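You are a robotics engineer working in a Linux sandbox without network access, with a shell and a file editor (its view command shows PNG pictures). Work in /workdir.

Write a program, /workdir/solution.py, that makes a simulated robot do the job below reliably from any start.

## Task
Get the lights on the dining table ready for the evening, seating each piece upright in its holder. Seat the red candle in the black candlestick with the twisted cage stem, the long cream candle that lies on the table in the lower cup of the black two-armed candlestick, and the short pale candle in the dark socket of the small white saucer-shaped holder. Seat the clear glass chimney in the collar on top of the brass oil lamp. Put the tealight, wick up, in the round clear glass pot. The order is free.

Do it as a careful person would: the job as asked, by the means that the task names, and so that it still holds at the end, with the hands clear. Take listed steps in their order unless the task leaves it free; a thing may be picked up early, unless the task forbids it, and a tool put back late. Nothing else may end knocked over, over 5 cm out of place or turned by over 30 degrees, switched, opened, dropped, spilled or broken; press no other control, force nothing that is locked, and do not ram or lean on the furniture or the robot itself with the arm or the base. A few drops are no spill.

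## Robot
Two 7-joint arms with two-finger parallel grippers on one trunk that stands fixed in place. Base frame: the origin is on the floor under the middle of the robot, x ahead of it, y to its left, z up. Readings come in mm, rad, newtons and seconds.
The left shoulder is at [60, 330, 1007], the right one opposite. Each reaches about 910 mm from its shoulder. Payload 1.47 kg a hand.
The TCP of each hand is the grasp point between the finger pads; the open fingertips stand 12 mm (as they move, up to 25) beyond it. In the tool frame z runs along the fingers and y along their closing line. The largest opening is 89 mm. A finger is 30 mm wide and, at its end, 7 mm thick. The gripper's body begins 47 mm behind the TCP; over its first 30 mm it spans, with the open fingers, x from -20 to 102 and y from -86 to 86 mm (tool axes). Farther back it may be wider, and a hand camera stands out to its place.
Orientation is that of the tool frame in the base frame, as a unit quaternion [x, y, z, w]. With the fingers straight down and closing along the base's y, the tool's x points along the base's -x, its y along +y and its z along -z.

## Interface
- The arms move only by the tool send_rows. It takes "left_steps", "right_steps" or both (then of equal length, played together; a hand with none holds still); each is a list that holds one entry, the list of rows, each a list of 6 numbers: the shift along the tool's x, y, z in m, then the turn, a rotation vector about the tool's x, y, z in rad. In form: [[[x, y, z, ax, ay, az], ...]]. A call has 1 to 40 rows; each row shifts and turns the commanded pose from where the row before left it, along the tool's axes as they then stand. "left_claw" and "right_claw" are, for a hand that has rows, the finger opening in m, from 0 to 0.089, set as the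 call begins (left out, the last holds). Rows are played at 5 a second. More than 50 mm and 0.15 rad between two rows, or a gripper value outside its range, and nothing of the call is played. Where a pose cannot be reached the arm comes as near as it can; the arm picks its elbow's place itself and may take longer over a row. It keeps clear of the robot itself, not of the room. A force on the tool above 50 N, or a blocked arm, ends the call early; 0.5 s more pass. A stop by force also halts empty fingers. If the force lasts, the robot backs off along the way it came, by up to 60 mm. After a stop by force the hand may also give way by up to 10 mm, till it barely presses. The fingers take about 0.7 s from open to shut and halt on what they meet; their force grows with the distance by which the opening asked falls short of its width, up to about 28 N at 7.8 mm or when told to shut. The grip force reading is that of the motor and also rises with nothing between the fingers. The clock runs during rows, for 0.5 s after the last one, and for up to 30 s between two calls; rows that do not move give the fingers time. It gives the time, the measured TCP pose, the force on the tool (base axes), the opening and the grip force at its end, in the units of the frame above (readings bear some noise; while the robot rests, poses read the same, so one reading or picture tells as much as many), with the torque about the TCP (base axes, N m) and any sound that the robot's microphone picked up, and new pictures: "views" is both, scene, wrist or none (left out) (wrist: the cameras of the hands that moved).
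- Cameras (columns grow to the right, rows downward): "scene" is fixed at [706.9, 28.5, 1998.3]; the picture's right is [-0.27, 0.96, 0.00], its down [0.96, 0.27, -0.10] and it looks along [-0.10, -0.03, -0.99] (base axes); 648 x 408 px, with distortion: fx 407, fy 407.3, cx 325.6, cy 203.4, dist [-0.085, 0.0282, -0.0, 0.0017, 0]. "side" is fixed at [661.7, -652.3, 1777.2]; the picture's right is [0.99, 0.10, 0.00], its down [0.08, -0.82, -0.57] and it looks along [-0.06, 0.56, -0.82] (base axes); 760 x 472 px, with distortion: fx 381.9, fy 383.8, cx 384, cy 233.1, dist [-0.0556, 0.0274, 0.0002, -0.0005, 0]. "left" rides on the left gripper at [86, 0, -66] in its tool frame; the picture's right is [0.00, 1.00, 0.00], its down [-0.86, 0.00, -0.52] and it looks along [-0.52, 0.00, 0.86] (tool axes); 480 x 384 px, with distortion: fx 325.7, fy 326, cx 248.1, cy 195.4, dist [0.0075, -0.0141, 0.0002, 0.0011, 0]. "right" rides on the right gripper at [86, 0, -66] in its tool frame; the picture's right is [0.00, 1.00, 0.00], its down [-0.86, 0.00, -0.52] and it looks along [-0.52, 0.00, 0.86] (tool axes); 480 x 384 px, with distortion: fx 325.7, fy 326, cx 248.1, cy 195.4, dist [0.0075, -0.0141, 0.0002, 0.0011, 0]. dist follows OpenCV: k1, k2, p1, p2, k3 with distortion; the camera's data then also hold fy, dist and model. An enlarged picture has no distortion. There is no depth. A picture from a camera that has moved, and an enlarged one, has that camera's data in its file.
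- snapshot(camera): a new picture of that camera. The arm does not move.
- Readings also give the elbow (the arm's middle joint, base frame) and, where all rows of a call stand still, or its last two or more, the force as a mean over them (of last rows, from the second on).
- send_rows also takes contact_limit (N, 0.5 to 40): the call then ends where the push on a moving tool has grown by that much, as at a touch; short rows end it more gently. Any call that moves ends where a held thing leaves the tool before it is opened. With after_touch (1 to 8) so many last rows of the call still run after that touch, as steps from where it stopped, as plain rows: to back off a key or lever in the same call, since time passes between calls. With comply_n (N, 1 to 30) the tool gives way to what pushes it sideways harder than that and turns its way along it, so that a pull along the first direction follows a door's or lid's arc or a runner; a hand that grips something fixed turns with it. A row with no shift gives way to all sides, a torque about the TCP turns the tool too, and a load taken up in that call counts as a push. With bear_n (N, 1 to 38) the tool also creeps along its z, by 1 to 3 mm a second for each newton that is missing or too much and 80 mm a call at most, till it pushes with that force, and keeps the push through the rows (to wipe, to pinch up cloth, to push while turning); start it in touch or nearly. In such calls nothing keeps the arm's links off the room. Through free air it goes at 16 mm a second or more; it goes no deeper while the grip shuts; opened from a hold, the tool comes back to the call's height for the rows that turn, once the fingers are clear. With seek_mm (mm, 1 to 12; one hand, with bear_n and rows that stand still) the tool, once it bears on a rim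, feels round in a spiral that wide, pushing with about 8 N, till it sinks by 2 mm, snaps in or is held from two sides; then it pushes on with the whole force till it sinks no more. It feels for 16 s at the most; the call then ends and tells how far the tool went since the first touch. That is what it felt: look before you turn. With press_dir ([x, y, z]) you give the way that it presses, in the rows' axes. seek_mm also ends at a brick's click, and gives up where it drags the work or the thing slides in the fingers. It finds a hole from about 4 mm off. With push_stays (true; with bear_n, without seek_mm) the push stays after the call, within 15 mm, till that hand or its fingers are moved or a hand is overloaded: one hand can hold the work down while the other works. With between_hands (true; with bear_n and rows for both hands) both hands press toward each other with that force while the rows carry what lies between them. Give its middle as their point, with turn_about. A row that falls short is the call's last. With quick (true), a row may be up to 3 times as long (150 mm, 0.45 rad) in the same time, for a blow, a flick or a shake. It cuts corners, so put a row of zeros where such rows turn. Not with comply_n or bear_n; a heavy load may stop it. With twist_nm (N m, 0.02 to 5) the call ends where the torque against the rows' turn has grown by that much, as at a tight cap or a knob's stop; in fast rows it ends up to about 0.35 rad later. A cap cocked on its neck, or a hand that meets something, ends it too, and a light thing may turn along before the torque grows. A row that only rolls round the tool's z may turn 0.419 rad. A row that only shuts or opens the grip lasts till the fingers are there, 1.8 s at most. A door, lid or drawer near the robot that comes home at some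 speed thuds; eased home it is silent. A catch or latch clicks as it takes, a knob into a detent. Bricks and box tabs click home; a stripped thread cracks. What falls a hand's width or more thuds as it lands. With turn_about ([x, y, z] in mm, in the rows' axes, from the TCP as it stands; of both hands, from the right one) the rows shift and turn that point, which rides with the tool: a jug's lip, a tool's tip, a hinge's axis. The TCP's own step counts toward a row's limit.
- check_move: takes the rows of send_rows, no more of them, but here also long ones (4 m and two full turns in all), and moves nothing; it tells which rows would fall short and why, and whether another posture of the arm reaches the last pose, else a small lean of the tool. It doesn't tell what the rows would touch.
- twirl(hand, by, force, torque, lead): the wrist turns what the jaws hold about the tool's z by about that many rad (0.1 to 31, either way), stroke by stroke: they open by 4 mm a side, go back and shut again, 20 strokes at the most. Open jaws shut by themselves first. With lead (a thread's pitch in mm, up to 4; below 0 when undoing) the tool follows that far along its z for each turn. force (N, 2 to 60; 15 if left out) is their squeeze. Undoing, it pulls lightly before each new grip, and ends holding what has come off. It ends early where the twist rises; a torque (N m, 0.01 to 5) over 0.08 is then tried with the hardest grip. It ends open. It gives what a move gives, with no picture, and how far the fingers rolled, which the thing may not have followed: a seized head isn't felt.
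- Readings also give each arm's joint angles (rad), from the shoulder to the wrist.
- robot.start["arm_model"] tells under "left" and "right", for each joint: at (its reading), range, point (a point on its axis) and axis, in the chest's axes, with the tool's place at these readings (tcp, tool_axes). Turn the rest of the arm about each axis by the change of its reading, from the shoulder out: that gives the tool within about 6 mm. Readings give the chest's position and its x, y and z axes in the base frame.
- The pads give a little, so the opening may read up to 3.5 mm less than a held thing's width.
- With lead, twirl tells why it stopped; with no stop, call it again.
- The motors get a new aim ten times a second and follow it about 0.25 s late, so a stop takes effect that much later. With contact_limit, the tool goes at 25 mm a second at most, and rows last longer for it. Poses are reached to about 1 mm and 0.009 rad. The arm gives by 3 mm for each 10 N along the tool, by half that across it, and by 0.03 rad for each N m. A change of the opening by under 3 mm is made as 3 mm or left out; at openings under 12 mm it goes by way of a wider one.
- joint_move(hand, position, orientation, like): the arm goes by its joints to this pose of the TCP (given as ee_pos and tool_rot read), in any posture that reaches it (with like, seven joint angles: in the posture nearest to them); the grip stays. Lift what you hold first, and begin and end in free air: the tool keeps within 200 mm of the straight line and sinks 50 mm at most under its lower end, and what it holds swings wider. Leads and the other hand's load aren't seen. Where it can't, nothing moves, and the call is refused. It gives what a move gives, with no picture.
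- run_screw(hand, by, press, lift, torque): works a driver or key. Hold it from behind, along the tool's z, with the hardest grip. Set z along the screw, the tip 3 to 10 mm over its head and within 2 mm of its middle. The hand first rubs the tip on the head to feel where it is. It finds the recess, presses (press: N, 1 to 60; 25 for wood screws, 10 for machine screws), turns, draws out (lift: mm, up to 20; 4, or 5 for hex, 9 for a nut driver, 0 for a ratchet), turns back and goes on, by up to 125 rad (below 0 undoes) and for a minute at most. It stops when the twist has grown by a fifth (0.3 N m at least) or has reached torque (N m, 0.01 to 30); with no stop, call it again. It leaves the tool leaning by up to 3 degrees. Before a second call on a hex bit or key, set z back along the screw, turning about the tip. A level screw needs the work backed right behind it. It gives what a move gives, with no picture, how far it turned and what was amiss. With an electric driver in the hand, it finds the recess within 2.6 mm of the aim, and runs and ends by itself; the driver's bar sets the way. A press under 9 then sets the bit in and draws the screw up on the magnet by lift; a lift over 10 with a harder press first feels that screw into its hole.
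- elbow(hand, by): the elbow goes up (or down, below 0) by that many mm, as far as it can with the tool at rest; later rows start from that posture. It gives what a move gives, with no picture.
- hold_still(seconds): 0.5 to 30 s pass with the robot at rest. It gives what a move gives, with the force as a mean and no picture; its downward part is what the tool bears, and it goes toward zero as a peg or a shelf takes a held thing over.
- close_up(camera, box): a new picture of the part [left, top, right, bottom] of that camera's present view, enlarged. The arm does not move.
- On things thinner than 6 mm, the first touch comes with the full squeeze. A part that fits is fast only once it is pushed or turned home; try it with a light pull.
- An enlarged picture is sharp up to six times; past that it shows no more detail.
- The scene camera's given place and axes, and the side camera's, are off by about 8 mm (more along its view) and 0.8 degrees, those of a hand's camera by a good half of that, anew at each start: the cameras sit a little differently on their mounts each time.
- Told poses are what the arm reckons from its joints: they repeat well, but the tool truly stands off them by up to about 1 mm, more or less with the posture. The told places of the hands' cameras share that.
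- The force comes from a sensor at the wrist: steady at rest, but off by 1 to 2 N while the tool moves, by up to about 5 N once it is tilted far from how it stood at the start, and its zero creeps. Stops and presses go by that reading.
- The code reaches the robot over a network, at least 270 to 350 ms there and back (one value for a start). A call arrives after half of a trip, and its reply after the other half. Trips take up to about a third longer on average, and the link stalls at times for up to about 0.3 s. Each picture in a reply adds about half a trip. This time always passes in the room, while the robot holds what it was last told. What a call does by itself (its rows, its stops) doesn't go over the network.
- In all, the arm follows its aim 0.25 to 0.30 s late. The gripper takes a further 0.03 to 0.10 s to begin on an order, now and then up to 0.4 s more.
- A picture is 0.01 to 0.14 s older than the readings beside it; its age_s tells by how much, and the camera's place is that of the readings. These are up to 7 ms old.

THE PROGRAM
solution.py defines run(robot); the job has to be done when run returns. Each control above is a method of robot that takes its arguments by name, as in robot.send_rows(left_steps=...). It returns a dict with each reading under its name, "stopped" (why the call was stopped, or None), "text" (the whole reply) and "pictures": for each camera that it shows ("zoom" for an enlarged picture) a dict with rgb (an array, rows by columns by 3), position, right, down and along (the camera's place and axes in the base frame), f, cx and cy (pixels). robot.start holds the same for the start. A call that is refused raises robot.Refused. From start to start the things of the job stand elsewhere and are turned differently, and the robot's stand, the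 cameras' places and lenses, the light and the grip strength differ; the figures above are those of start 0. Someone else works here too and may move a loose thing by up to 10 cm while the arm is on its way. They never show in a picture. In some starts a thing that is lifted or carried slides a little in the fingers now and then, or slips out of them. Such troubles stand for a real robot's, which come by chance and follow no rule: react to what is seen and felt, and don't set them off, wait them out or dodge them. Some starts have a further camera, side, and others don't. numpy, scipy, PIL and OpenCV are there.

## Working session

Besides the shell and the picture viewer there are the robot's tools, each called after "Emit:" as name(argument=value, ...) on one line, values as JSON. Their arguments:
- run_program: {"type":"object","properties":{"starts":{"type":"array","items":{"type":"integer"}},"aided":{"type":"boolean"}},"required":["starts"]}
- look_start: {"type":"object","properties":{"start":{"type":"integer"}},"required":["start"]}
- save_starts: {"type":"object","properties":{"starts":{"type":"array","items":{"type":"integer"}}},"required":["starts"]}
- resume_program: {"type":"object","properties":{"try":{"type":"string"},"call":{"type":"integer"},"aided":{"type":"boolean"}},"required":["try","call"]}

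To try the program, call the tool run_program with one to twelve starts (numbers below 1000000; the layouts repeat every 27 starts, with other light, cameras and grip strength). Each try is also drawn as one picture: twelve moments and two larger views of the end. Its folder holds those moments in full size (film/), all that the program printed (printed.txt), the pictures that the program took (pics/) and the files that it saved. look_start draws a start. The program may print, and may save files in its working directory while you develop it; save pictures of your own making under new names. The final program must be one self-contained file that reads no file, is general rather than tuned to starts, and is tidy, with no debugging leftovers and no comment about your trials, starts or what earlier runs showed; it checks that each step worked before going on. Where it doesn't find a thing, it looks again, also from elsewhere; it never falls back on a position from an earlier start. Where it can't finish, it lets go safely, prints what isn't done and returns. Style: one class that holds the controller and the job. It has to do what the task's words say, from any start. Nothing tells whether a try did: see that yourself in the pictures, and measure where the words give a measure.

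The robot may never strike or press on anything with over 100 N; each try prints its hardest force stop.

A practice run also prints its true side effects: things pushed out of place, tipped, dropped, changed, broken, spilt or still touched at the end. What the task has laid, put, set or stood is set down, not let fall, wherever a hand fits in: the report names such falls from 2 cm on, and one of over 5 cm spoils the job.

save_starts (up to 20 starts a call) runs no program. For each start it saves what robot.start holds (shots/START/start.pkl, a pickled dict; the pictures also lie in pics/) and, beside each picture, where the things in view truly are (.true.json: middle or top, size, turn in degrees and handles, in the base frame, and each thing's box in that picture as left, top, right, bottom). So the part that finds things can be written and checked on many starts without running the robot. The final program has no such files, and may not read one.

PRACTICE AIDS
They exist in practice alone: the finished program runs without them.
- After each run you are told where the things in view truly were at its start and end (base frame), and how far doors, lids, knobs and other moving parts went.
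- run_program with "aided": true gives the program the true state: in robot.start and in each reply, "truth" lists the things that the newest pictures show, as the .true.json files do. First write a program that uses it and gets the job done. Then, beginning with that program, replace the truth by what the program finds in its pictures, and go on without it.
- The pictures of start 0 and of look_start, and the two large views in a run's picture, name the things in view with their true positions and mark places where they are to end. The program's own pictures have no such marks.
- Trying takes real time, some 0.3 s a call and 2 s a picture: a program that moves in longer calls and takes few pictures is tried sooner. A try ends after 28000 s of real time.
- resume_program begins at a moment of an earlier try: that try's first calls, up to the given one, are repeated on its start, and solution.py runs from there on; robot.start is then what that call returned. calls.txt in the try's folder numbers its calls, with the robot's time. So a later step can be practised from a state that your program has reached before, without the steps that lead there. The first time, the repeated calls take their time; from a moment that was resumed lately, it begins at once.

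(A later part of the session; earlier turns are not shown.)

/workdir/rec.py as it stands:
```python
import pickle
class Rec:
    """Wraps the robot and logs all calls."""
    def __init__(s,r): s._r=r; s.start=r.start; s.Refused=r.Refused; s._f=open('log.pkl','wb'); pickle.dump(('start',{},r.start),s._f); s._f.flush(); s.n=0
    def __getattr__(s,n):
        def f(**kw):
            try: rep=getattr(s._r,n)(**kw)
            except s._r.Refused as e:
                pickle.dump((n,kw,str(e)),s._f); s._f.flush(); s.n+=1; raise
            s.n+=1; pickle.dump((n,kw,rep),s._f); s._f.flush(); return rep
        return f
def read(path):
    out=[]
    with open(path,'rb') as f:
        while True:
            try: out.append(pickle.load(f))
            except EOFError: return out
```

```bash
cd /workdir && cat src/3c_find.py src/3d_survey.py
```

```text
    # ---------------------------------------------------------------- outlines

    @staticmethod
    def edge_points(name):
        """A table of the points that may lie on a thing's outline.

        Columns: radius, height, angle, the slopes of the faces below and above, how many of those two must
        face the camera, the offset of the part, and its colour. A row with -1 faces lies on a side, and its
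        angle tells which.
        """
        rows, flat = [], 30.0

        def add_ring(radius, height, below, above, faces, offset, colour):
            count = int(np.clip(radius, 20, 48))
            rows.extend((radius, height, 2 * np.pi * (k + 0.5) / count, below, above, faces, offset, *colour)
                        for k in range(count))

        for colour, profile, offset in (part for part in SHAPES[name] if part[0] is not None):
            slopes = [(r1 - r0) / (z1 - z0) for (r0, z0), (r1, z1) in zip(profile, profile[1:])]
            for (radius, height), below, above in zip(profile, [flat] + slopes, slopes + [-flat]):
                if below > above:
                    add_ring(radius, height, below, above, 1, offset, colour)
            for a, b, slope in zip(profile, profile[1:], slopes):
                count = int((b[1] - a[1]) / 9)
                rows.extend((*(np.array(a) + (k + 0.5) / count * np.subtract(b, a)), side, slope, slope, -1,
                             offset, *colour) for k in range(count) for side in (1, -1))
        for radius, height, slope, facing in GLASS_RIMS.get(name, []):
            add_ring(radius, height, slope, slope, 2 * facing, 0, THROUGH_GLASS)
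        return np.array(rows)

    @staticmethod
    def outline(view, edges, feet, axes, ways):
        """For rows of poses: each edge point, its outward direction across the view, and whether it is an edge."""
        radius, height, angle, below, above, faces, offset = edges[:, :7].T
        axis = axes[:, None]
        base = feet[:, None] + offset[:, None] * ways[:, None]
        to_camera = view["at"] - base
        level = (to_camera * axis).sum(2)
        to_camera = to_camera - level[..., None] * axis
        distance = np.linalg.norm(to_camera, axis=2) + 1e-6
        toward = to_camera / distance[..., None]
        beside = np.cross(axis, toward)
        level = level - height
        graze = (radius + below * level) / distance
        side = faces < 0
        angle = np.where(side, angle * np.arccos(graze.clip(-1, 1)), angle)
        cos, sin = np.cos(angle)[..., None], np.sin(angle)[..., None]
        radial = cos * toward + sin * beside
        points = base + height[:, None] * axis + radius[:, None] * radial
        facing = sum(distance * cos[..., 0] - radius - slope * level > 0 for slope in (below, above))
        rise = sum(slope / np.hypot(1, slope) for slope in (below, above)) * (faces == 1)
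        spread = sum(1 / np.hypot(1, slope) for slope in (below, above))
        tangent = np.where(side[:, None], axis + below[:, None] * radial, cos * beside - sin * toward)
        across = unit(np.cross(tangent, points - view["at"]))
        across *= np.sign((across * (spread[:, None] * radial - rise[:, None] * axis)).sum(2, keepdims=True))
        valid = np.where(side, np.abs(graze) < 0.98, facing == faces)
        if np.any(edges[:, 7] == GLASS[0]):
            girth, waist = edges[radius.argmax(), :2]
            part = (height - waist) / np.where(np.abs(level) < 1, 1, -level)
            crossing = (1 - part[..., None]) * radius[:, None] * radial + (part * distance)[..., None] * toward
            valid &= (edges[:, 7] > 0) | (radius == girth) | (np.linalg.norm(crossing, axis=2) > girth) | (girth > 50)
        return points, across, valid

    def carried(self, hand, pose=None):
        """A hand's load as a thing in the base frame."""
        (tcp, axes), load = pose or self.pose(hand), self.held[hand]
        return dict(foot=tcp + axes @ load["foot"], axis=axes @ load["axis"], way=UP)

    def usable(self, view, name, at=None):
        """The part of a view that is not taken up by the robot or by another thing, nearer than a point if given."""
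        taken = view["hidden"].copy()
        depth = np.inf if at is None else np.linalg.norm(at - view["at"]) + 30
        for other, thing in {**self.things, **view["loads"]}.items():
            if other in (name, "pot", "chimney") or (at is not None and other == PIECES.get(name, {}).get("holder")):
                continue
            frame = tool_frame(thing["axis"], thing["axis"][[1, 2, 0]] + [0.3, 0, 0])
            for _, profile, offset in SHAPES[other]:
                rings = np.vstack([self.ring(16) * (radius + 1.5) + height * UP for radius, height in profile])
                points = thing["foot"] + offset * thing["way"] + rings @ frame.T
                if np.linalg.norm(points - view["at"], axis=1).min() < depth:
                    self.paint(view, taken, points)
        return 1 - taken.astype(np.float32)

    @staticmethod
    def evidence(step, colours):
        """How well steps of colour across edges agree with the colours expected there."""
        agreement = np.where(np.any(colours, -1), (step * colours).sum(-1), np.linalg.norm(step, axis=-1) * 2.5)
        tinted = np.maximum(np.abs(step[..., 0] - step[..., 1]) / 0.16, np.abs(step[..., 0]) / 0.8)
        return np.where(np.abs(colours[..., 0]) == THROUGH_GLASS[0], agreement * (3 - 2 * tinted).clip(0, 1), agreement)

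    def score(self, views, masks, edges, feet, axes, ways, width):
        """For rows of poses, how clearly the views show this outline (1 at best), and how many outlines they see."""
        total, count, full = np.zeros((3, len(feet)))
        for view, mask in zip(views, masks):
            ends = self.project(view, feet + axes * np.percentile(edges[:, 1], [0, 50, 100])[:, None, None])
            near = np.flatnonzero((np.abs(ends / mask.shape[::-1] - 0.5) < 0.7).all(2).any(0))
            for part in np.array_split(near, len(near) // 2000 + 1) if len(near) else []:
                points, across, valid = self.outline(view, edges, feet[part], axes[part], ways[part])
                inner, outer = (self.project(view, points + sign * width * across) for sign in (-1, 1))
                seen = valid & (self.sample(mask, inner) + self.sample(mask, outer) > 1.99)
                step = self.sample(view["log"], inner) - self.sample(view["log"], outer)
                total[part] += (self.evidence(step, edges[:, 7:]).clip(-1, 1) * seen).sum(1)
                count[part] += seen.sum(1)
                full[part] = np.maximum(full[part], valid.sum(1))
        return total / np.maximum(count, 0.45 * full * len(views) ** 0.5 + 1), count / np.maximum(full, 1)

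    def nearest_edges(self, view, pixels, normals, colours, reach):
        """The clearest edge along each normal within reach, and its strength."""
        offsets = np.arange(-reach - 1.5, reach + 1.6, 0.5)
        profile = self.sample(view["rgb"], pixels[:, None] + offsets[:, None] * normals[:, None]) + 6
        level = np.sqrt(profile.min(1, keepdims=True) * profile.max(1, keepdims=True))
        strength = self.evidence((profile[:, :-4] - profile[:, 4:]) / level, colours[:, None])
        offsets = offsets[2:-2]
        best = (strength * np.exp(-0.5 * (offsets / reach) ** 2))[:, 1:-1].argmax(1) + 1
        before, peak, after = (strength[np.arange(len(best)), best + k] for k in (-1, 0, 1))
        shift = offsets[best] + 0.25 * ((after - before) / np.maximum(2 * peak - before - after, 1e-6)).clip(-1, 1)
        return pixels + shift[:, None] * normals, np.where((peak >= before) & (peak >= after), peak, 0)

    def fit(self, views, parts, spread, hand=None, reaches=(5, 2.5, 1.2, 1.2)):
        """Adjust poses to the edges in the views, in the frame of this hand's camera if a hand is named.

        Each part is (edge table, masks, build), where build turns a vector of adjustments, each expected
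        within its spread, into (foot, axis, way, swell). Each view may also be a little out of place.
        Gives the adjustments and, for each part, the share of its outline that was found.
        """
        count = len(spread)
        slack = [0.25 if view["camera"] == hand else 2.5 if hand else 0.8 for view in views]
        spread = np.r_[spread, np.repeat(slack, 3)]

        def trace(k, edges, build, x):
            foot, axis, way, swell = build(x[:count] * spread[:count])
            foot = foot + slack[k] * x[count + 3 * k:count + 3 * k + 3]
            swollen = edges + np.eye(edges.shape[1])[0] * swell
            points, across, valid = self.outline(views[k], swollen, foot[None], axis[None], way[None])
            pixels = self.project(views[k], points[0])
            return pixels, self.project(views[k], points[0] + across[0]) - pixels, valid[0]

        x, shares = np.zeros(len(spread)), np.zeros(len(parts))
        for reach in reaches:
            errors, slopes, owners, expected = [], [], [], np.ones(len(parts))
            for (p, (edges, masks, build)), k in product(enumerate(parts), range(len(views))):
                pixels, normals, valid = trace(k, edges, build, x)
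                valid &= self.sample(masks[k], pixels + normals) + self.sample(masks[k], pixels - normals) > 1.99
                if valid.sum() < 6:
                    continue
                expected[p] += valid.sum()
                scale, normals = np.median(np.linalg.norm(normals[valid], axis=1)), unit(normals)
                found, strength = self.nearest_edges(views[k], pixels, normals, edges[:, 7:], max(2, reach * scale))
                valid &= strength > 0.2
                weights = normals * np.sqrt(strength.clip(0, 1))[:, None] / np.hypot(0.4, 0.3 * scale)
                rows = np.zeros((len(pixels), len(x)))
                for i in (*range(count), *range(count + 3 * k, count + 3 * k + 3)):
                    moved = trace(k, edges, build, x + 1e-3 * np.eye(len(x))[i])[0]
                    rows[:, i] = ((moved - pixels) * weights).sum(1) / 1e-3
                errors.append(((pixels - found) * weights).sum(1)[valid])
                slopes.append(rows[valid])
                owners += [p] * valid.sum()
            if len(owners) < 10:
                return np.zeros(count), np.zeros(len(parts))
            errors, slopes, change = np.concatenate(errors), np.vstack(slopes), np.zeros(len(x))
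            for loose in np.geomspace(1.5 * reach, 1, 8):
                weight = 0.3 / (1 + ((errors + slopes @ change) / loose) ** 2)
                change = -np.linalg.solve(slopes.T * weight @ slopes + np.eye(len(x)), slopes.T * weight @ errors + x)
            x = x + change
            shares = np.bincount(owners, np.abs(errors + slopes @ change) < 2, len(parts)) / expected
        return (x * spread)[:count], shares

    # ---------------------------------------------------------------- finding things

    def resting(self, name, places, angles, lying):
        """Feet, axes and directions of a thing that stands or lies with its middle over these table points."""
        ways = np.column_stack([np.cos(angles), np.sin(angles), 0 * angles])
        if not lying:
            return places, np.tile(UP, (len(places), 1)), ways
        height, slope = PIECES[name]["lying"]
        axes = unit(ways + slope * UP)
        return places + height * UP - PIECES[name]["length"] / 2 * axes, axes, ways

    @staticmethod
    def middle(name, thing):
        return thing["foot"] + PIECES.get(name, {}).get("length", 0) / 2 * thing["axis"]

    def search(self, name, views, low, high, lying):
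        """The best-looking place of a thing on the table within a rectangle: (score, thing)."""
        edges, masks = self.edges[name], [self.usable(view, name) for view in views]

        def rate(places, angles, edges, width):
            return self.score(views, masks, edges, *self.resting(name, places, angles, lying), width)[0]

        places = self.table_points(np.maximum(low, (self.table_edge, -2000)), high, 6).reshape(-1, 3)
        for other in self.things:
            for x, y, radius, bottom, _ in self.cylinders(other) if other != name else []:
                if bottom < self.table + 5:
                    places = places[np.hypot(places[:, 0] - x, places[:, 1] - y) > min(radius, 50) + 4]
        if not len(places):
            return 0.0, None
        angles = np.zeros(len(places))
        if lying or name == "twin stick":
            core = edges[edges[:, 6] == 0]
            if lying:
                core = core[core[:, 5] < 0]
                core = core[np.abs(core[:, 1] - PIECES[name]["length"] / 2) < 40][::3]
            tried = np.arange(0, 2 * np.pi if name == "chimney" else np.pi, np.pi / 14) if lying else [0]
            first = np.max([rate(places, angles + angle, core, 4) for angle in tried], 0)
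            places = places[np.argsort(-first)[:150 if lying else 40]]
            turns = np.arange(0, 2 * np.pi if name in ("twin stick", "chimney") else np.pi, np.pi / 36)
            places, angles = np.repeat(places, len(turns), 0), np.tile(turns, len(places))
        scores = rate(places, angles, edges[::3] if len(edges) > 60 else edges, 4)
        picks = []
        for _ in range(6):
            picks.append(scores.argmax())
            scores[np.linalg.norm(places - places[picks[-1]], axis=1) < 15] = -1
        steps = np.arange(-4.5, 5, 1.5)
        nudges = np.array(list(product(steps, steps, (-0.03, 0, 0.03) if lying else (0,))))
        places = (places[picks][:, None] + nudges * [1, 1, 0]).reshape(-1, 3)
        angles = (angles[picks][:, None] + nudges[:, 2]).ravel()
        scores = rate(places, angles, edges, 2)
        best = scores.argmax()
        return scores[best], dict(zip(POSE, (part[best] for part in self.resting(name, places, angles, lying))))

    def nudged(self, name, thing, shift, turn):
        """A thing shifted, and turned about its middle."""
        axis, way = thing["axis"] @ turned(turn).T, thing["way"] @ turned(turn).T
        return dict(foot=self.middle(name, thing) + shift - self.middle(name, dict(foot=0, axis=axis)),
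                    axis=axis, way=way)

    def refine(self, name, thing, views, hand=None, loose=False):
        """A thing's pose adjusted to the views, flat on the table unless loose: (share of the outline, thing)."""
        def build(x):
            return *self.nudged(name, thing, x[:3], x[3:6]).values(), x[6]

        masks = [self.usable(view, name, thing["foot"]) for view in views]
        spread = [6, 6, 4, 0.08, 0.08, 0.08, 0.2] if loose else [6, 6, 1, 1e-5, 1e-5, 0.06, 0.2]
        x, shares = self.fit(views, [(self.visible_edges(name, thing), masks, build)], spread, hand)
        if not loose:
            x[2:5] = 0
        return shares[0], self.nudged(name, thing, x[:3], x[3:6])

    def in_holder(self, name, thing):
        """Whether a piece's foot is within the rim of its holder."""
        holder = PIECES.get(name, {}).get("holder")
        if holder not in self.things:
            return False
        offset = thing["foot"] - self.things[holder]["foot"]
        return (np.hypot(*offset[:2]) < (45 if holder == "pot" else 10)
                and HOLDERS[holder]["seat"] - 8 < offset[2] < HOLDERS[holder]["rim"])

    def visible_edges(self, name, thing):
        """A thing's edge table without what its holder hides."""
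        edges = self.edges[name]
        if name == "tealight" or not self.in_holder(name, thing):
            return edges
        return edges[edges[:, 1] > 25]

    def rate(self, name, thing, views):
        """How clearly the views show a thing in this pose, and how many of its outlines they see."""
        masks = [self.usable(view, name, thing["foot"]) for view in views]
        return np.ravel(self.score(views, masks, self.visible_edges(name, thing),
                                   *(thing[key][None] for key in POSE), 2))

    def wick_contrast(self, name, end, outward, views):
        """How clearly the views show a thin line that stands out from this end of a candle."""
        contrasts = [0.0]
        for view in views:
            across = unit(np.cross(outward, view["at"] - end))
            points = end + np.arange(2, 6.1, 0.5)[:, None, None] * outward + np.arange(-5, 5.1, 0.5)[:, None] * across
            pixels = self.project(view, points)
            if self.sample(self.usable(view, name, end), pixels).min() > 0.99:
                shade = self.sample(view["log"], pixels)
                left, right = shade[:, 6:-6] - shade[:, :-12], shade[:, 6:-6] - shade[:, 12:]
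                ridge = np.maximum(np.minimum(left, right), np.minimum(-left, -right))
                contrasts.append(np.median(ridge, 0).max())
        return np.mean(sorted(contrasts)[-2:])

    def wick_forward(self, name, thing, views):
        """The candle with its axis toward its wick, or None where the views do not tell."""
        top = thing["foot"] + PIECES[name]["length"] * thing["axis"]
        ahead = self.wick_contrast(name, top, thing["axis"], views)
        behind = self.wick_contrast(name, thing["foot"], -thing["axis"], views)
        if abs(ahead - behind) < 0.06 + 0.5 * min(ahead, behind):
            return None
        return thing if ahead > behind else dict(foot=top, axis=-thing["axis"], way=-thing["way"])

    def find(self, name, views, around=None, hand=None):
        """Look for a thing on the table, everywhere or around a point: (score, thing), or (0, None)."""
        low, high = (self.table_edge, -600), (self.table_edge + 500, 560)
        if around is not None:
            low, high = around[:2] - 125, around[:2] + 125
        found = [(0.0, None)]
        for lying in PIECES.get(name, {}).get("rests", (False,)):
            score, thing = self.search(name, views, low, high, lying)
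            if score > CLEAR[name]:
                thing = self.refine(name, thing, views, hand)[1]
                found.append((self.rate(name, thing, views)[0], thing))
                if found[-1][0] > CLEAR[name] + 0.15:
                    break
        return max((pair for pair in found if pair[0] > CLEAR[name] or not pair[1]), key=lambda pair: pair[0])

    def put(self, name, thing):
        """Note a thing's pose; a piece that is seated in it goes along."""
        for piece in self.seated:
            if PIECES[piece]["holder"] == name and name in self.things:
                self.things[piece]["foot"] = self.things[piece]["foot"] + thing["foot"] - self.things[name]["foot"]
        self.things[name] = thing

    def relocate(self, name, views, hand=None):
        """Bring a thing's pose up to date; gives whether it has been moved. One that is gone is forgotten."""
        old = self.things[name]
        thing = self.refine(name, old, views, hand, loose=self.off_table(name, old))[1]
        score, seen = self.rate(name, thing, views)
        if score < 0.9 or "candle" in name:
            other_score, other = self.find(name, views, self.middle(name, old), hand)
            if other_score > score + 0.08:
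                score, thing = other_score, other
                if "candle" in name and thing["axis"][2] < 0.7:
                    thing = self.orient(name, thing, views)
        if thing is None or score < 0.7 * CLEAR[name] * min(seen, 1):
            del self.things[name]
            raise RuntimeError(f"the {name} is no longer where it was")
        self.put(name, thing)
        return (np.linalg.norm(thing["foot"] - old["foot"]) > 8
                or np.linalg.norm(thing["axis"] - old["axis"]) > 0.12)

    def off_table(self, name, thing):
        """Whether a piece rests on something else than the bare table."""
        if name not in PIECES:
            return False
        if thing["axis"][2] > 0.7:
            return abs(thing["foot"][2] - self.table) > 5
        return abs(self.middle(name, thing)[2] - self.table - PIECES[name]["lying"][0]) > 3

    def orient(self, name, thing, views):
        """A lying candle with its axis toward its wick, with a closer look if need be; None if that fails."""
        ends = [thing["foot"] + along * thing["axis"] + corner
                for along in (0, PIECES[name]["length"]) for corner in 25 * self.ring(4)]
        return (self.wick_forward(name, thing, views)
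                or self.wick_forward(name, thing, [self.photograph("scene", ends)]))

    def camera_pose(self, at, aim, down):
        """The tool pose that puts the hand's camera there, looking at a point, with the picture's down that way."""
        along, down, right = tool_frame(np.subtract(aim, at), down).T[[2, 0, 1]]
        axes = np.column_stack([-right, down, along]) @ LENS_AXES.T
        return at - axes @ LENS, axes

    def overview(self):
        """Two enlarged views of the table from the scene camera."""
        return [self.photograph("scene", [(x, y, self.table) for x in (470, 1020) for y in span])
                for span in ((-620, 60), (-120, 560))]

    def survey(self, shift):
        """Views of the whole work area from the empty hands and from above."""
        views = []
        hands = [hand for hand in HANDS if not self.held[hand]]
        for hand in hands:
            self.park(hand)
        for hand in hands:
            side = 1 if hand == "left" else -1
            self.set_fingers(hand, 89)
            for at, aim, roll in SURVEY:
                pose = self.camera_pose(np.add(at, shift) * (1, side, 1),
                                        (*np.add(aim, shift[:2]) * (1, side), self.table),
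                                        -heading(side * np.radians(roll)))
                joints, cost = self.postures(hand, [pose])
                if np.isfinite(cost[0]):
                    self.travel(hand, joints[0])
                    views.append(self.photograph(hand))
            self.park(hand)
        return views + self.overview()

    def look_around(self):
        """Survey the table, from other places again while something is not found."""
        for shift in SURVEY_SHIFTS:
            views = self.survey(shift)
            if not self.things:
                views = self.calibrate(views)
                self.table_edge = self.find_table_edge(views)
            self.watch(views)
            for name in CLEAR:
                if name not in self.things:
                    thing = self.find_in_holder(name, views) or self.find(name, views)[1]
                    if thing and "candle" in name and thing["axis"][2] < 0.7:
                        thing = self.orient(name, thing, views)
                    if thing:
                        self.things[name] = thing
            if len(self.things) == len(CLEAR):
                break

    def find_in_holder(self, name, views, hand=None):
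        """A piece's pose in its holder, or None if the views do not show it there."""
        if PIECES.get(name, {}).get("holder") not in self.things:
            return None
        seat, length = self.seat_of(name), PIECES[name]["length"]
        steps = np.array(list(product(np.arange(-30, 31, 3.0), repeat=2))) @ np.eye(3)[:2]
        feet, axes = np.tile(seat, (len(steps), 1)), unit(UP + steps * 1.5 / length * (name != "tealight"))
        if name == "tealight":
            feet += steps
        guess = dict(foot=seat, axis=UP, way=UP)
        masks = [self.usable(view, name, seat) for view in views]
        best = self.score(views, masks, self.visible_edges(name, guess), feet, axes, axes, 2)[0].argmax()
        thing = self.refine(name, dict(guess, foot=feet[best], axis=axes[best]), views, hand, loose=True)[1]
        score, seen = self.rate(name, thing, views)
        return thing if score > 0.8 * CLEAR[name] and seen > 0.5 and self.in_holder(name, thing) else None

    def watch(self, views):
        """Follow up any thing that the views show to have left its place."""
        for name in self.standing(*self.seated):
            score, seen = self.rate(name, self.things[name], views)
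            if seen > 0.5 and score < 0.7 * CLEAR[name]:
                thing = self.find(name, views, self.middle(name, self.things[name]))[1]
                if thing and "candle" in name and thing["axis"][2] < 0.7:
                    thing = self.orient(name, thing, views)
                if thing:
                    self.put(name, thing)

    def measure(self, hand, views):
        """Find how the load sits in the fingers and where its holder is; gives whether both were seen."""
        load, (tcp, axes) = self.held[hand], self.pose(hand)
        name, piece = load["name"], self.carried(hand)
        holder = PIECES[name]["holder"]
        reach = (tcp - piece["foot"]) @ piece["axis"]
        across = np.cross(axes[:, 1], piece["axis"])

        def slid(x):
            axis = piece["axis"] @ turned(x[..., 2:3] * axes[:, 1] + x[..., 4:5] * across).swapaxes(-1, -2)
            grip = piece["foot"] + reach * piece["axis"] + x[..., 1:2] * across + x[..., 3:4] * axes[:, 1]
            return grip - (reach + x[..., :1]) * axis, axis

        side = [view for view in views if view["camera"] != hand]
        edges = self.edges[name]
        slides = np.array(list(product(np.arange(-30, 31, 3), np.arange(-12, 13, 3), np.arange(-0.45, 0.46, 0.03),
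                                       [0], [0])))
        feet, tilts = slid(slides)
        scores = self.score(side, [self.usable(view, name, tcp) for view in side], edges, feet, tilts, tilts, 2.5)[0]
        guess = slides[(scores - 0.04 * np.linalg.norm(slides[:, :3] / (20, 10, 0.25), axis=1)).argmax()]
        stand, top = self.things[holder], self.edges[holder]
        top = top[np.abs(top[:, 1] - HOLDERS[holder]["seat"]) < 40]
        parts = [(edges, [self.usable(view, name, tcp) * (view["camera"] != hand) for view in views],
                  lambda x: (*slid(guess + x[:5]), UP, x[5])),
                 (top, [self.usable(view, holder, self.seat_of(name)) for view in views],
                  lambda x: (stand["foot"] + x[6:9], UP, stand["way"], x[9]))]
        x, shares = self.fit(views, parts, [4, 4, 0.04, 0.3, 0.004, 0.3, 3, 3, 2, 0.1], hand)
        self.debug = guess, x, shares, scores.max()
        if shares.min() < 0.2:
            return False
        foot, axis = slid(guess + x[:5])
        load.update(foot=axes.T @ (foot - tcp), axis=axes.T @ axis)
        self.things[holder] = dict(stand, foot=stand["foot"] + x[6:9])
        return True
```

```bash
cd /workdir && cat src/4plan.py src/5job.py dev.py
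```

```text
    # ---------------------------------------------------------------- planning

    def grasp(self, name, thing, style):
        """The tool pose on a piece for a style of grasp: (lean toward the foot, distance from it, heading)."""
        lean, along, angle = style
        foot, axis = thing["foot"], thing["axis"]
        if name == "tealight":
            axes = tool_frame(np.cos(lean) * heading(angle) - np.sin(lean) * UP, UP + heading(angle))
            return foot + along * UP - axes @ [-11, 0, fingertip(37)], axes
        inward = tool_frame(axis, heading(angle) if axis[2] > 0.7 else -UP)[:, 0]
        axes = tool_frame(np.cos(lean) * inward - np.sin(lean) * axis, -axis)
        tcp = foot + along * axis - 6 * axes[:, 2]
        corner = tcp[2] + fingertip(PIECES[name]["width"]) * axes[2, 2] - 15 * abs(axes[2, 0])
        return tcp + max(self.table + 2 - corner, 0) / axes[2, 2] * axes[:, 2] if corner < self.table + 2 else tcp, axes

    def grasp_styles(self, name, thing):
        """Ways to take a piece for seating it, grouped by how it then sits in the hand, each group with a cost."""
        if name == "tealight":
            choices = [(68, 5, 0), (60, 5, 0.5), (52, 5, 1.2), (44, 5, 2), (36, 5, 3), (28, 5, 4)]
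        elif name == "chimney":
            choices = [(42, 120, 0), (32, 120, 0.4), (50, 130, 0.6), (20, 125, 1)]
        else:
            choices = [(35, 75, 0), (28, 75, 0.2), (35, 60, 0.7), (20, 75, 0.8), (28, 100, 1.5)]
        headings = np.radians(np.arange(-75, 76, 15)) if thing["axis"][2] > 0.7 else [0.0]
        return [(cost, [(np.radians(lean), along, angle) for angle in headings]) for lean, along, cost in choices]

    @staticmethod
    def load_in(name, thing, pose):
        """The piece as a load of a hand that grips it at this pose."""
        tcp, axes = pose
        return dict(name=name, foot=axes.T @ (thing["foot"] - tcp), axis=axes.T @ thing["axis"],
                    width=PIECES[name]["width"])

    @staticmethod
    def holding(load, foot, axis, toward):
        """The tool pose that holds the load at this foot and axis, with the fingers pointing that way."""
        axes = tool_frame(axis, toward) @ tool_frame(load["axis"], UP).T
        return foot - axes @ load["foot"], axes

    def seat_of(self, name):
        holder = PIECES[name]["holder"]
        return self.things[holder]["foot"] + HOLDERS[holder]["seat"] * UP

    def over_rim(self, load, angle, height, back=0.0):
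        """The tool pose that holds the load upright over its holder's rim, pointing along a heading."""
        holder = PIECES[load["name"]]["holder"]
        back -= 10 * (holder == "pot")
        foot = self.things[holder]["foot"] + (HOLDERS[holder]["rim"] + height) * UP - back * heading(angle)
        return self.holding(load, foot, UP, heading(angle))

    def plan_seating(self, hand, load, near):
        """(cost, heading, joint angles over the rim) of the best way to seat a load, or None."""
        holder = PIECES[load["name"]]["holder"]
        outward = self.things[holder]["foot"] - self.arms[hand]["point"][0]
        angles = np.arctan2(outward[1], outward[0]) + np.radians(np.arange(-48, 49, 8))
        room = dict(gap=load["width"] + 16, load=load, touch=holder, skip="pot" if holder == "pot" else None)
        depth = 55 if holder == "pot" else HOLDERS[holder]["rim"] - HOLDERS[holder]["seat"] + 3
        above = [self.over_rim(load, angle, 25) for angle in angles]
        joints, cost = self.postures(hand, above, near, **room)
        for best in np.argsort(cost)[:4]:
            ends = self.over_rim(load, angles[best], -depth), self.over_rim(load, angles[best], 40, 70)
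            if np.isfinite(cost[best]) and all(self.line_is_free(hand, joints[best], above[best], end, **room)
                                               for end in ends):
                return cost[best], angles[best], joints[best]
        return None

    def plan_taking(self, hand, name, thing, styles):
        """(cost, style, joint angles at the grasp) of the best of these grasps, or None."""
        poses = [self.grasp(name, thing, style) for style in styles]
        room = dict(gap=PIECES[name]["width"] + 22, load=None, skip=name, touch=name)
        joints, cost = self.postures(hand, poses, REST, **room)
        for best in np.argsort(cost)[:4]:
            if np.isfinite(cost[best]) and self.line_is_free(
                    hand, joints[best], poses[best], self.hover(name, thing, poses[best]), **room):
                return cost[best], styles[best], joints[best]
        return None

    @staticmethod
    def hover(name, thing, pose, part=1.0):
        """The pose from which a grasp is approached, or a part of the way there."""
        tcp, axes = pose
        upright = name != "tealight" and thing["axis"][2] > 0.7
        return tcp + part * (-130 * axes[:, 2] if upright else 90 * unit(UP - 0.6 * axes[:, 2])), axes

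    def plan_direct(self, name, thing):
        """The best (cost, hand, style, joint angles) to take a piece so that it can be seated, or None."""
        plans = []
        for hand, (extra, styles) in product(HANDS, self.grasp_styles(name, thing)):
            if plans and extra > min(plan[0] for plan in plans):
                continue
            taking = self.plan_taking(hand, name, thing, styles)
            seating = taking and self.plan_seating(
                hand, self.load_in(name, thing, self.grasp(name, thing, taking[1])), taking[2])
            if seating:
                plans.append((extra + taking[0] + seating[0], hand, *taking[1:]))
        return min(plans, key=lambda plan: plan[0], default=None)

    def plan_rest(self, hand, load, near, lying):
        """(cost, thing, pose, joint angles) to put a load on the table where it is easy to take for seating."""
        name = load["name"]
        places = self.table_points((self.table_edge + 65, -420), (self.table_edge + 260, 430), 40).reshape(-1, 3)
        turns = np.radians(np.arange(0, 360, 45) if lying else [-30, 30])
        feet, axes, ways = self.resting(name, np.repeat(places, len(turns), 0), np.tile(turns, len(places)), lying)
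        points = feet[:, None] + np.linspace(0, PIECES[name]["length"], 9)[:, None] * axes[:, None]
        free = self.distance_to(self.standing(name), points).min(1) - PIECES[name]["radius"]
        free = np.minimum(free, points[..., 0].min(1) - self.table_edge - 25)
        things = [dict(zip(POSE, pose)) for pose, room in zip(zip(feet, axes, ways), free) if room > 25]
        if not things:
            return None
        poses = [self.holding(load, thing["foot"], thing["axis"], -UP if lying else thing["way"]) for thing in things]
        now = self.forward(hand, near)
        effort = [np.linalg.norm(tcp - now[0][0]) / 300 + Rotation.from_matrix(now[1][0].T @ tool).magnitude() / 1.5
                  for tcp, tool in poses]
        chosen = np.argsort(effort)[:60]
        room = dict(gap=load["width"] + 16, load=load, touch=name)
        joints, cost = self.postures(hand, [poses[k] for k in chosen], near, **room)
        cost += np.take(effort, chosen) / 2
        again = np.full(len(chosen), 8.0)
        style = self.grasp_styles(name, things[0])[0][1]
        grasps = [self.grasp(name, things[k], style[len(style) // 2]) for k in chosen]
        for taker in HANDS if PIECES[name]["holder"] in self.things else ():
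            if self.plan_seating(taker, self.load_in(name, things[chosen[0]], grasps[0]), REST):
                again = np.minimum(again, self.postures(taker, grasps, REST, gap=load["width"] + 22, load=None,
                                                        skip=name, touch=name)[1])
        for best in np.argsort(cost + 1.5 * again)[:6]:
            tcp, tool = poses[chosen[best]]
            if np.isfinite(cost[best]) and self.line_is_free(hand, joints[best], (tcp, tool), (tcp + 80 * UP, tool),
                                                             **room):
                return cost[best] + again[best], things[chosen[best]], (tcp, tool), joints[best]
        return None

    def plan_relay(self, name, thing):
        """The best (cost, hand, style, joint angles) to take a lying piece only to lay it down elsewhere."""
        length = PIECES[name]["length"]
        alongs = [120] if name == "chimney" else length * np.array([0.5, 0.35, 0.65])
        styles = [(np.radians(lean), along, 0.0) for lean in (0, 20, -20) for along in alongs]
        plans = []
        for hand in HANDS:
            taking = self.plan_taking(hand, name, thing, styles)
            rest = taking and self.plan_rest(
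                hand, self.load_in(name, thing, self.grasp(name, thing, taking[1])), taking[2], True)
            if rest:
                plans.append((taking[0] + rest[0], hand, *taking[1:]))
        return min(plans, key=lambda plan: plan[0], default=None)

    def plan_watching(self, hand, angle):
        """Joint angles from which the other hand's camera sees a hand's load and its holder from the side."""
        load, watcher = self.held[hand], OTHER[hand]
        holder = PIECES[load["name"]]["holder"]
        rim = self.things[holder]["foot"] + HOLDERS[holder]["rim"] * UP
        arm, radii = self.arm_spheres(hand, self.joints(hand), self.gap(hand), None)
        poses, extra = [], []
        for swing, dip, distance, down in product((45, 60, 75, 90, 105), (22, 35, 48), (300, 400, 520), (UP, -UP)):
            way = heading(angle + np.radians(swing if watcher == "right" else -swing))
            at = rim + 60 * UP + distance * (np.sin(np.radians(dip)) * UP - np.cos(np.radians(dip)) * way)
            targets = rim + np.array([0, 50, 140])[:, None, None] * UP
            lines = targets + np.linspace(65 / distance, 1, 25)[:, None] * (at - targets)
            open_air = np.minimum(self.distance_to(self.standing(), lines),
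                                  (np.linalg.norm(lines[:, :, None] - arm[0], axis=3) - radii).min(2)).min(1)
            poses.append(self.camera_pose(at, rim + 60 * UP, down))
            extra.append(((swing - 90) / 35) ** 2 + ((dip - 32) / 25) ** 2 + distance / 400
                         + np.maximum(25 - open_air, 0) @ [0.08, 0.08, 0.03])
        order = np.argsort(extra)
        joints, cost = self.postures(watcher, [poses[k] for k in order])
        cost += np.take(extra, order)
        if not np.isfinite(cost.min()):
            raise RuntimeError(f"the {watcher} hand finds no place to watch from")
        return joints[cost.argmin()]

    # ---------------------------------------------------------------- the job

    def take(self, name, hand, style, joints):
        """Grip a piece and lift it; gives False, with the hand clear, if the piece has been moved meanwhile."""
        def grasp():
            return self.grasp(name, self.things[name], style)

        width = PIECES[name]["width"]
        self.set_fingers(hand, width + 22)
        self.travel_to(hand, self.hover(name, self.things[name], grasp()), joints)
        views = self.overview()
        self.watch(views)
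        if self.relocate(name, [self.photograph(hand), *views], hand):
            return False
        self.glide_freely(hand, self.hover(name, self.things[name], grasp(), 0.45))
        if self.relocate(name, [self.photograph(hand)], hand):
            self.withdraw(hand)
            return False
        self.glide_freely(hand, self.hover(name, self.things[name], grasp(), 0.1), row=5)
        if self.glide(hand, grasp(), row=1.5, contact_limit=4):
            if np.linalg.norm(self.pose(hand)[0] - grasp()[0]) > 6:
                raise RuntimeError(f"the fingers were stopped short of the {name}")
            self.shift(hand, [(2.5 * UP, 2.5)])
        self.set_fingers(hand, 0)
        if not 0.7 * width < self.gap(hand) < width + 8:
            self.set_fingers(hand, width + 22)
            raise RuntimeError(f"the fingers did not get the {name}")
        load = self.load_in(name, self.things[name], self.pose(hand))
        self.held[hand] = dict(load, foot=load["foot"] * (1, 0, 1), axis=unit(load["axis"] * (1, 0, 1)),
                               width=self.gap(hand))
        self.shift(hand, [(6 * UP, 3), (40 * UP, 10)])
        return True

    def release(self, hand, thing):
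        """Open the fingers on a load that rests in this pose, and draw them away."""
        load, self.held[hand] = self.held[hand], None
        name = load["name"]
        self.things[name] = thing
        self.set_fingers(hand, load["width"] + (8 if name == "tealight" else 18))
        tcp, axes = self.pose(hand)
        away = UP if name == "tealight" or thing["axis"][2] < 0.7 else -axes[:, 2]
        self.shift(hand, [(20 * away, 5), (75 * away, 12)])

    def lay_down(self, hand):
        """Put the load on a free part of the table."""
        load = self.held[hand]
        lying = "candle" in load["name"] or self.carried(hand)["axis"][2] < 0.5
        plan = self.plan_rest(hand, load, self.joints(hand), lying)
        if not plan:
            raise RuntimeError(f"there is no place to put the {load['name']} down")
        _, thing, (tcp, axes), joints = plan
        self.travel_to(hand, (tcp + 45 * UP, axes), joints)
        if self.shift(hand, [(-35 * UP, 5), (-15 * UP, 1.5)], contact_limit=3):
            self.shift(hand, [(1.5 * UP, 1.5)])
        self.release(hand, thing)

    def lower(self, hand):
        """Lower the load till it bears on something; gives how far its foot then is over its seat."""
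        name = self.held[hand]["name"]
        height = self.carried(hand)["foot"][2] - self.seat_of(name)[2]
        quick = max(height - 45, 0)
        self.shift(hand, [(-quick * UP, 4), ((quick - height - 4) * UP, 1)], contact_limit=3)
        return self.carried(hand)["foot"][2] - self.seat_of(name)[2]

    def side_view(self, hand, name):
        """An enlarged view from a hand of a holder's top and the space over it."""
        return self.photograph(hand, [self.seat_of(name) + height * UP + corner
                                      for height in (-15, PIECES[name]["length"] + 55) for corner in 70 * self.ring(8)])

    def insert(self, hand, angle):
        """Bring a long piece into its socket by eye, and down to its seat by touch."""
        load, watcher = self.held[hand], OTHER[hand]
        name = load["name"]
        across = np.cross(UP, heading(angle))
        for ahead, aside in ((0, 0), (0, 0), (1, 0), (-1, 0), (0, 1), (0, -1)):
            for _ in range(4):
                if not self.measure(hand, [self.photograph(hand), self.side_view(watcher, name)]):
                    raise RuntimeError(f"the {name} and its holder cannot be seen together")
                tcp, axes = self.over_rim(load, angle, 14 if name == "chimney" else 7)
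                off = self.carried(hand)["foot"] - self.carried(hand, (tcp, axes))["foot"]
                if np.hypot(*off[:2]) < 3 and abs(off[2]) < 4 and self.carried(hand)["axis"][2] > 0.9995:
                    break
                self.glide_freely(hand, (tcp + 12 * UP * (np.hypot(*off[:2]) > 15), axes), row=5)
            self.glide_freely(hand, (tcp + 1.8 * (ahead * heading(angle) + aside * across), axes), row=2)
            height = self.lower(hand)
            if height < 4:
                return
            self.shift(hand, [(max(self.over_rim(load, angle, 8)[0][2] - self.pose(hand)[0][2], 4) * UP, 3)])
        raise RuntimeError(f"the {name} does not go into its holder")

    def seat(self, hand):
        """Seat the load in its holder and see that it stands there; leaves it held if the holder has moved."""
        load, watcher = self.held[hand], OTHER[hand]
        name = load["name"]
        holder = PIECES[name]["holder"]
        plan = self.plan_seating(hand, load, self.joints(hand))
        if not plan:
            self.setbacks[name] += 1
            self.lay_down(hand)
            return
        _, angle, joints = plan
        self.travel_to(hand, self.over_rim(load, angle, 40, 70), joints)
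        views = self.overview()
        self.watch(views)
        if self.relocate(holder, [self.photograph(hand), *views], hand):
            return
        self.glide_freely(hand, self.over_rim(load, angle, 28))
        if name == "tealight":
            if self.relocate(holder, [self.photograph(hand)], hand):
                return
            self.glide_freely(hand, self.over_rim(load, angle, 10))
            if self.lower(hand) > 46:
                raise RuntimeError("the hand does not get deep enough into the pot")
        else:
            self.travel(watcher, self.plan_watching(hand, angle))
            self.insert(hand, angle)
        self.shift(hand, [((3 if name == "tealight" else 1) * UP, 1)])
        self.release(hand, dict(foot=self.seat_of(name), axis=UP, way=UP))
        views = [self.photograph(hand) if name == "tealight" else self.side_view(watcher, name)]
        self.confirm(name, views + self.overview())

    def confirm(self, name, views):
        """Count a piece as seated if the views show it upright in its holder."""
        self.seated.discard(name)
        thing = self.find_in_holder(name, views)
        if not thing:
            del self.things[name]
            raise RuntimeError(f"the {name} is not seen in its holder")
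        self.things[name] = thing
        if name != "tealight" and thing["axis"][2] < np.cos(np.radians(6)):
            raise RuntimeError(f"the {name} leans in its holder")
        self.seated.add(name)

    def withdraw(self, hand):
        """Draw a hand that is close to something back to where there is room."""
        tcp, axes = self.pose(hand)
        if self.clearance(hand, self.joints(hand))[0] > 25:
            return
        ends = [(tcp + 80 * unit(way), axes) for way in (UP, UP - axes[:, 2], -axes[:, 2])]
        joints, cost = self.inverse(hand, *map(np.array, zip(*ends)), [self.joints(hand)] * len(ends))
        room = np.where(np.isfinite(cost), self.clearance(hand, joints), -np.inf)
        self.glide(hand, ends[0 if self.held[hand] else room.argmax()], row=5, contact_limit=8)

    def step(self, name):
        """Bring one piece a step nearer to its seat."""
        holder = PIECES[name]["holder"]
        if name not in self.things or holder not in self.things:
            self.look_around()
            if name not in self.things or holder not in self.things:
                self.setbacks[name] = MOST_SETBACKS
                raise RuntimeError("it or its holder is not to be found")
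        for hand, load in self.held.items():
            if load:
                self.park(OTHER[hand])
                self.seat(hand)
                return
        self.watch(self.overview())
        thing = self.things[name]
        plan, relay = self.plan_direct(name, thing), None
        if thing["axis"][2] < 0.7 and (not plan or plan[0] > 3):
            relay = self.plan_relay(name, thing)
            if relay and plan and relay[0] > plan[0] + 1:
                relay = None
        if not (plan or relay):
            raise RuntimeError("no hand can take it and seat it")
        _, hand, style, joints = relay or plan
        self.park(OTHER[hand])
        if self.take(name, hand, style, joints) and relay:
            self.setbacks[name] += 1
            self.lay_down(hand)

    def run(self):
        self.look_around()
        for name in PIECES:
            for _ in range(3 * MOST_SETBACKS):
                if name in self.seated or self.setbacks[name] >= MOST_SETBACKS:
                    break
                try:
                    self.step(name)
                except RuntimeError as trouble:
                    print(f"{name}: {trouble}")
                    self.setbacks[name] += 1
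                    for hand in HANDS:
                        self.withdraw(hand)
        for hand in HANDS:
            self.park(hand)
        print("Not done:", [name for name in PIECES if name not in self.seated])


def run(robot):
    TableLights(robot).run()
import sys,time,traceback
from core import *
from rec import Rec
from off import NAMES
np.set_printoptions(precision=2,suppress=True,linewidth=200)
class Dev(TableLights):
    tru={}
    def call(s,control,**kw):
        r=super().call(control,**kw)
        if r.get('stopped'): s.pr('  stopped',control,r['stopped'])
        if r.get('sound') or 'sound' in r['text'].lower(): s.pr('  SOUND',[l for l in r['text'].split('\n') if 'sound' in l.lower()])
        for t in r.get('truth') or []:
            n=NAMES.get(t['name'],t['name']); p=np.array(t.get('top',t.get('centre',[0,0,0])),float)
            if n=='spare candle': n='red candle' if np.linalg.norm(p-s.mid('red candle'))<np.linalg.norm(p-s.mid('cream candle')) else 'cream candle'
            if n not in CLEAR or (n=='pot' and 'top' not in t): continue
            if n in s.tru and n in s.things and n in s.standing() and np.linalg.norm(s.tru[n][0]-p)>4: s.pr('  TRUTH moved',n,s.tru[n][0],p,t.get('tilt',0),t.get('yaw',0))
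            s.tru[n]=(p,t.get('tilt',0),t.get('yaw',0))
        return r
    def mid(s,n):
        for h,l in s.held.items():
            if l and l['name']==n: return s.middle(n,s.carried(h))
        if n in s.things: return s.middle(n,s.things[n])
        return s.tru[n][0] if n in s.tru else np.array([0 if n=='red candle' else 1300,0,0])
    def dump(s,tag,views):
        from rp import draw
        T={**s.things,**{l['name']:s.carried(h) for h,l in s.held.items() if l}}
        cv2.imwrite(f'{tag}{s.robot.n:03}.jpg',np.hstack([draw(s,v,T) for v in views]))
    def pr(s,*a): print(f"[{s.robot.n} {s.state['t']:.0f}s]",*a,flush=True)
    def err(s,n):
        if n not in s.tru or n not in s.things: return ''
        return (s.mid(n)+(HOLDERS[n]['seat']*UP if n in HOLDERS else 0)-s.tru[n][0]).round(1),s.tru[n][1]
    def relocate(s,n,views,hand=None):
        r=super().relocate(n,views,hand); s.pr(' relocate',n,r,s.rate(n,s.things[n],views),s.err(n)); return r
    def take(s,name,hand,style,joints):
        s.pr('take',name,hand,np.degrees(style[0]).round(),style[1],np.degrees(style[2]).round(),joints); r=super().take(name,hand,style,joints); s.pr(' took',r,s.gap(hand)); return r
    def measure(s,hand,views):
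        r=super().measure(hand,views); s.dump('m',views[-1:]); n=s.held[hand]['name']; g,x,sh,sc=s.debug
        s.pr(' measure',r,g[:3],x,sh,round(sc,2),'| off',s.carried(hand)['foot']-s.seat_of(n),'err',s.err(n),s.err(PIECES[n]['holder'])); return r
    def lower(s,hand):
        r=super().lower(hand); s.pr(' lower',round(r,1),s.state[hand+'_contact_force']); return r
    def confirm(s,n,views):
        try: super().confirm(n,views)
        finally: s.pr(' confirm',n,n in s.seated,*((s.rate(n,s.things[n],views),s.things[n]['foot']-s.seat_of(n),s.things[n]['axis'],s.err(n)) if n in s.things else ()))
    def lay_down(s,hand): s.pr('lay down',hand); super().lay_down(hand)
    def look_around(s):
        super().look_around(); s.pr('looked',round(s.table,1),s.table_edge,'missing',[n for n in CLEAR if n not in s.things])
    def plan_direct(s,*a):
        r=super().plan_direct(*a); s.pr('direct',a[0],r and (round(r[0],2),r[1])); return r
    def plan_relay(s,*a):
        r=super().plan_relay(*a); s.pr('relay',r and (round(r[0],2),r[1])); return r
def run(robot):
    Dev.tru={}; Dev(Rec(robot)).run()
```

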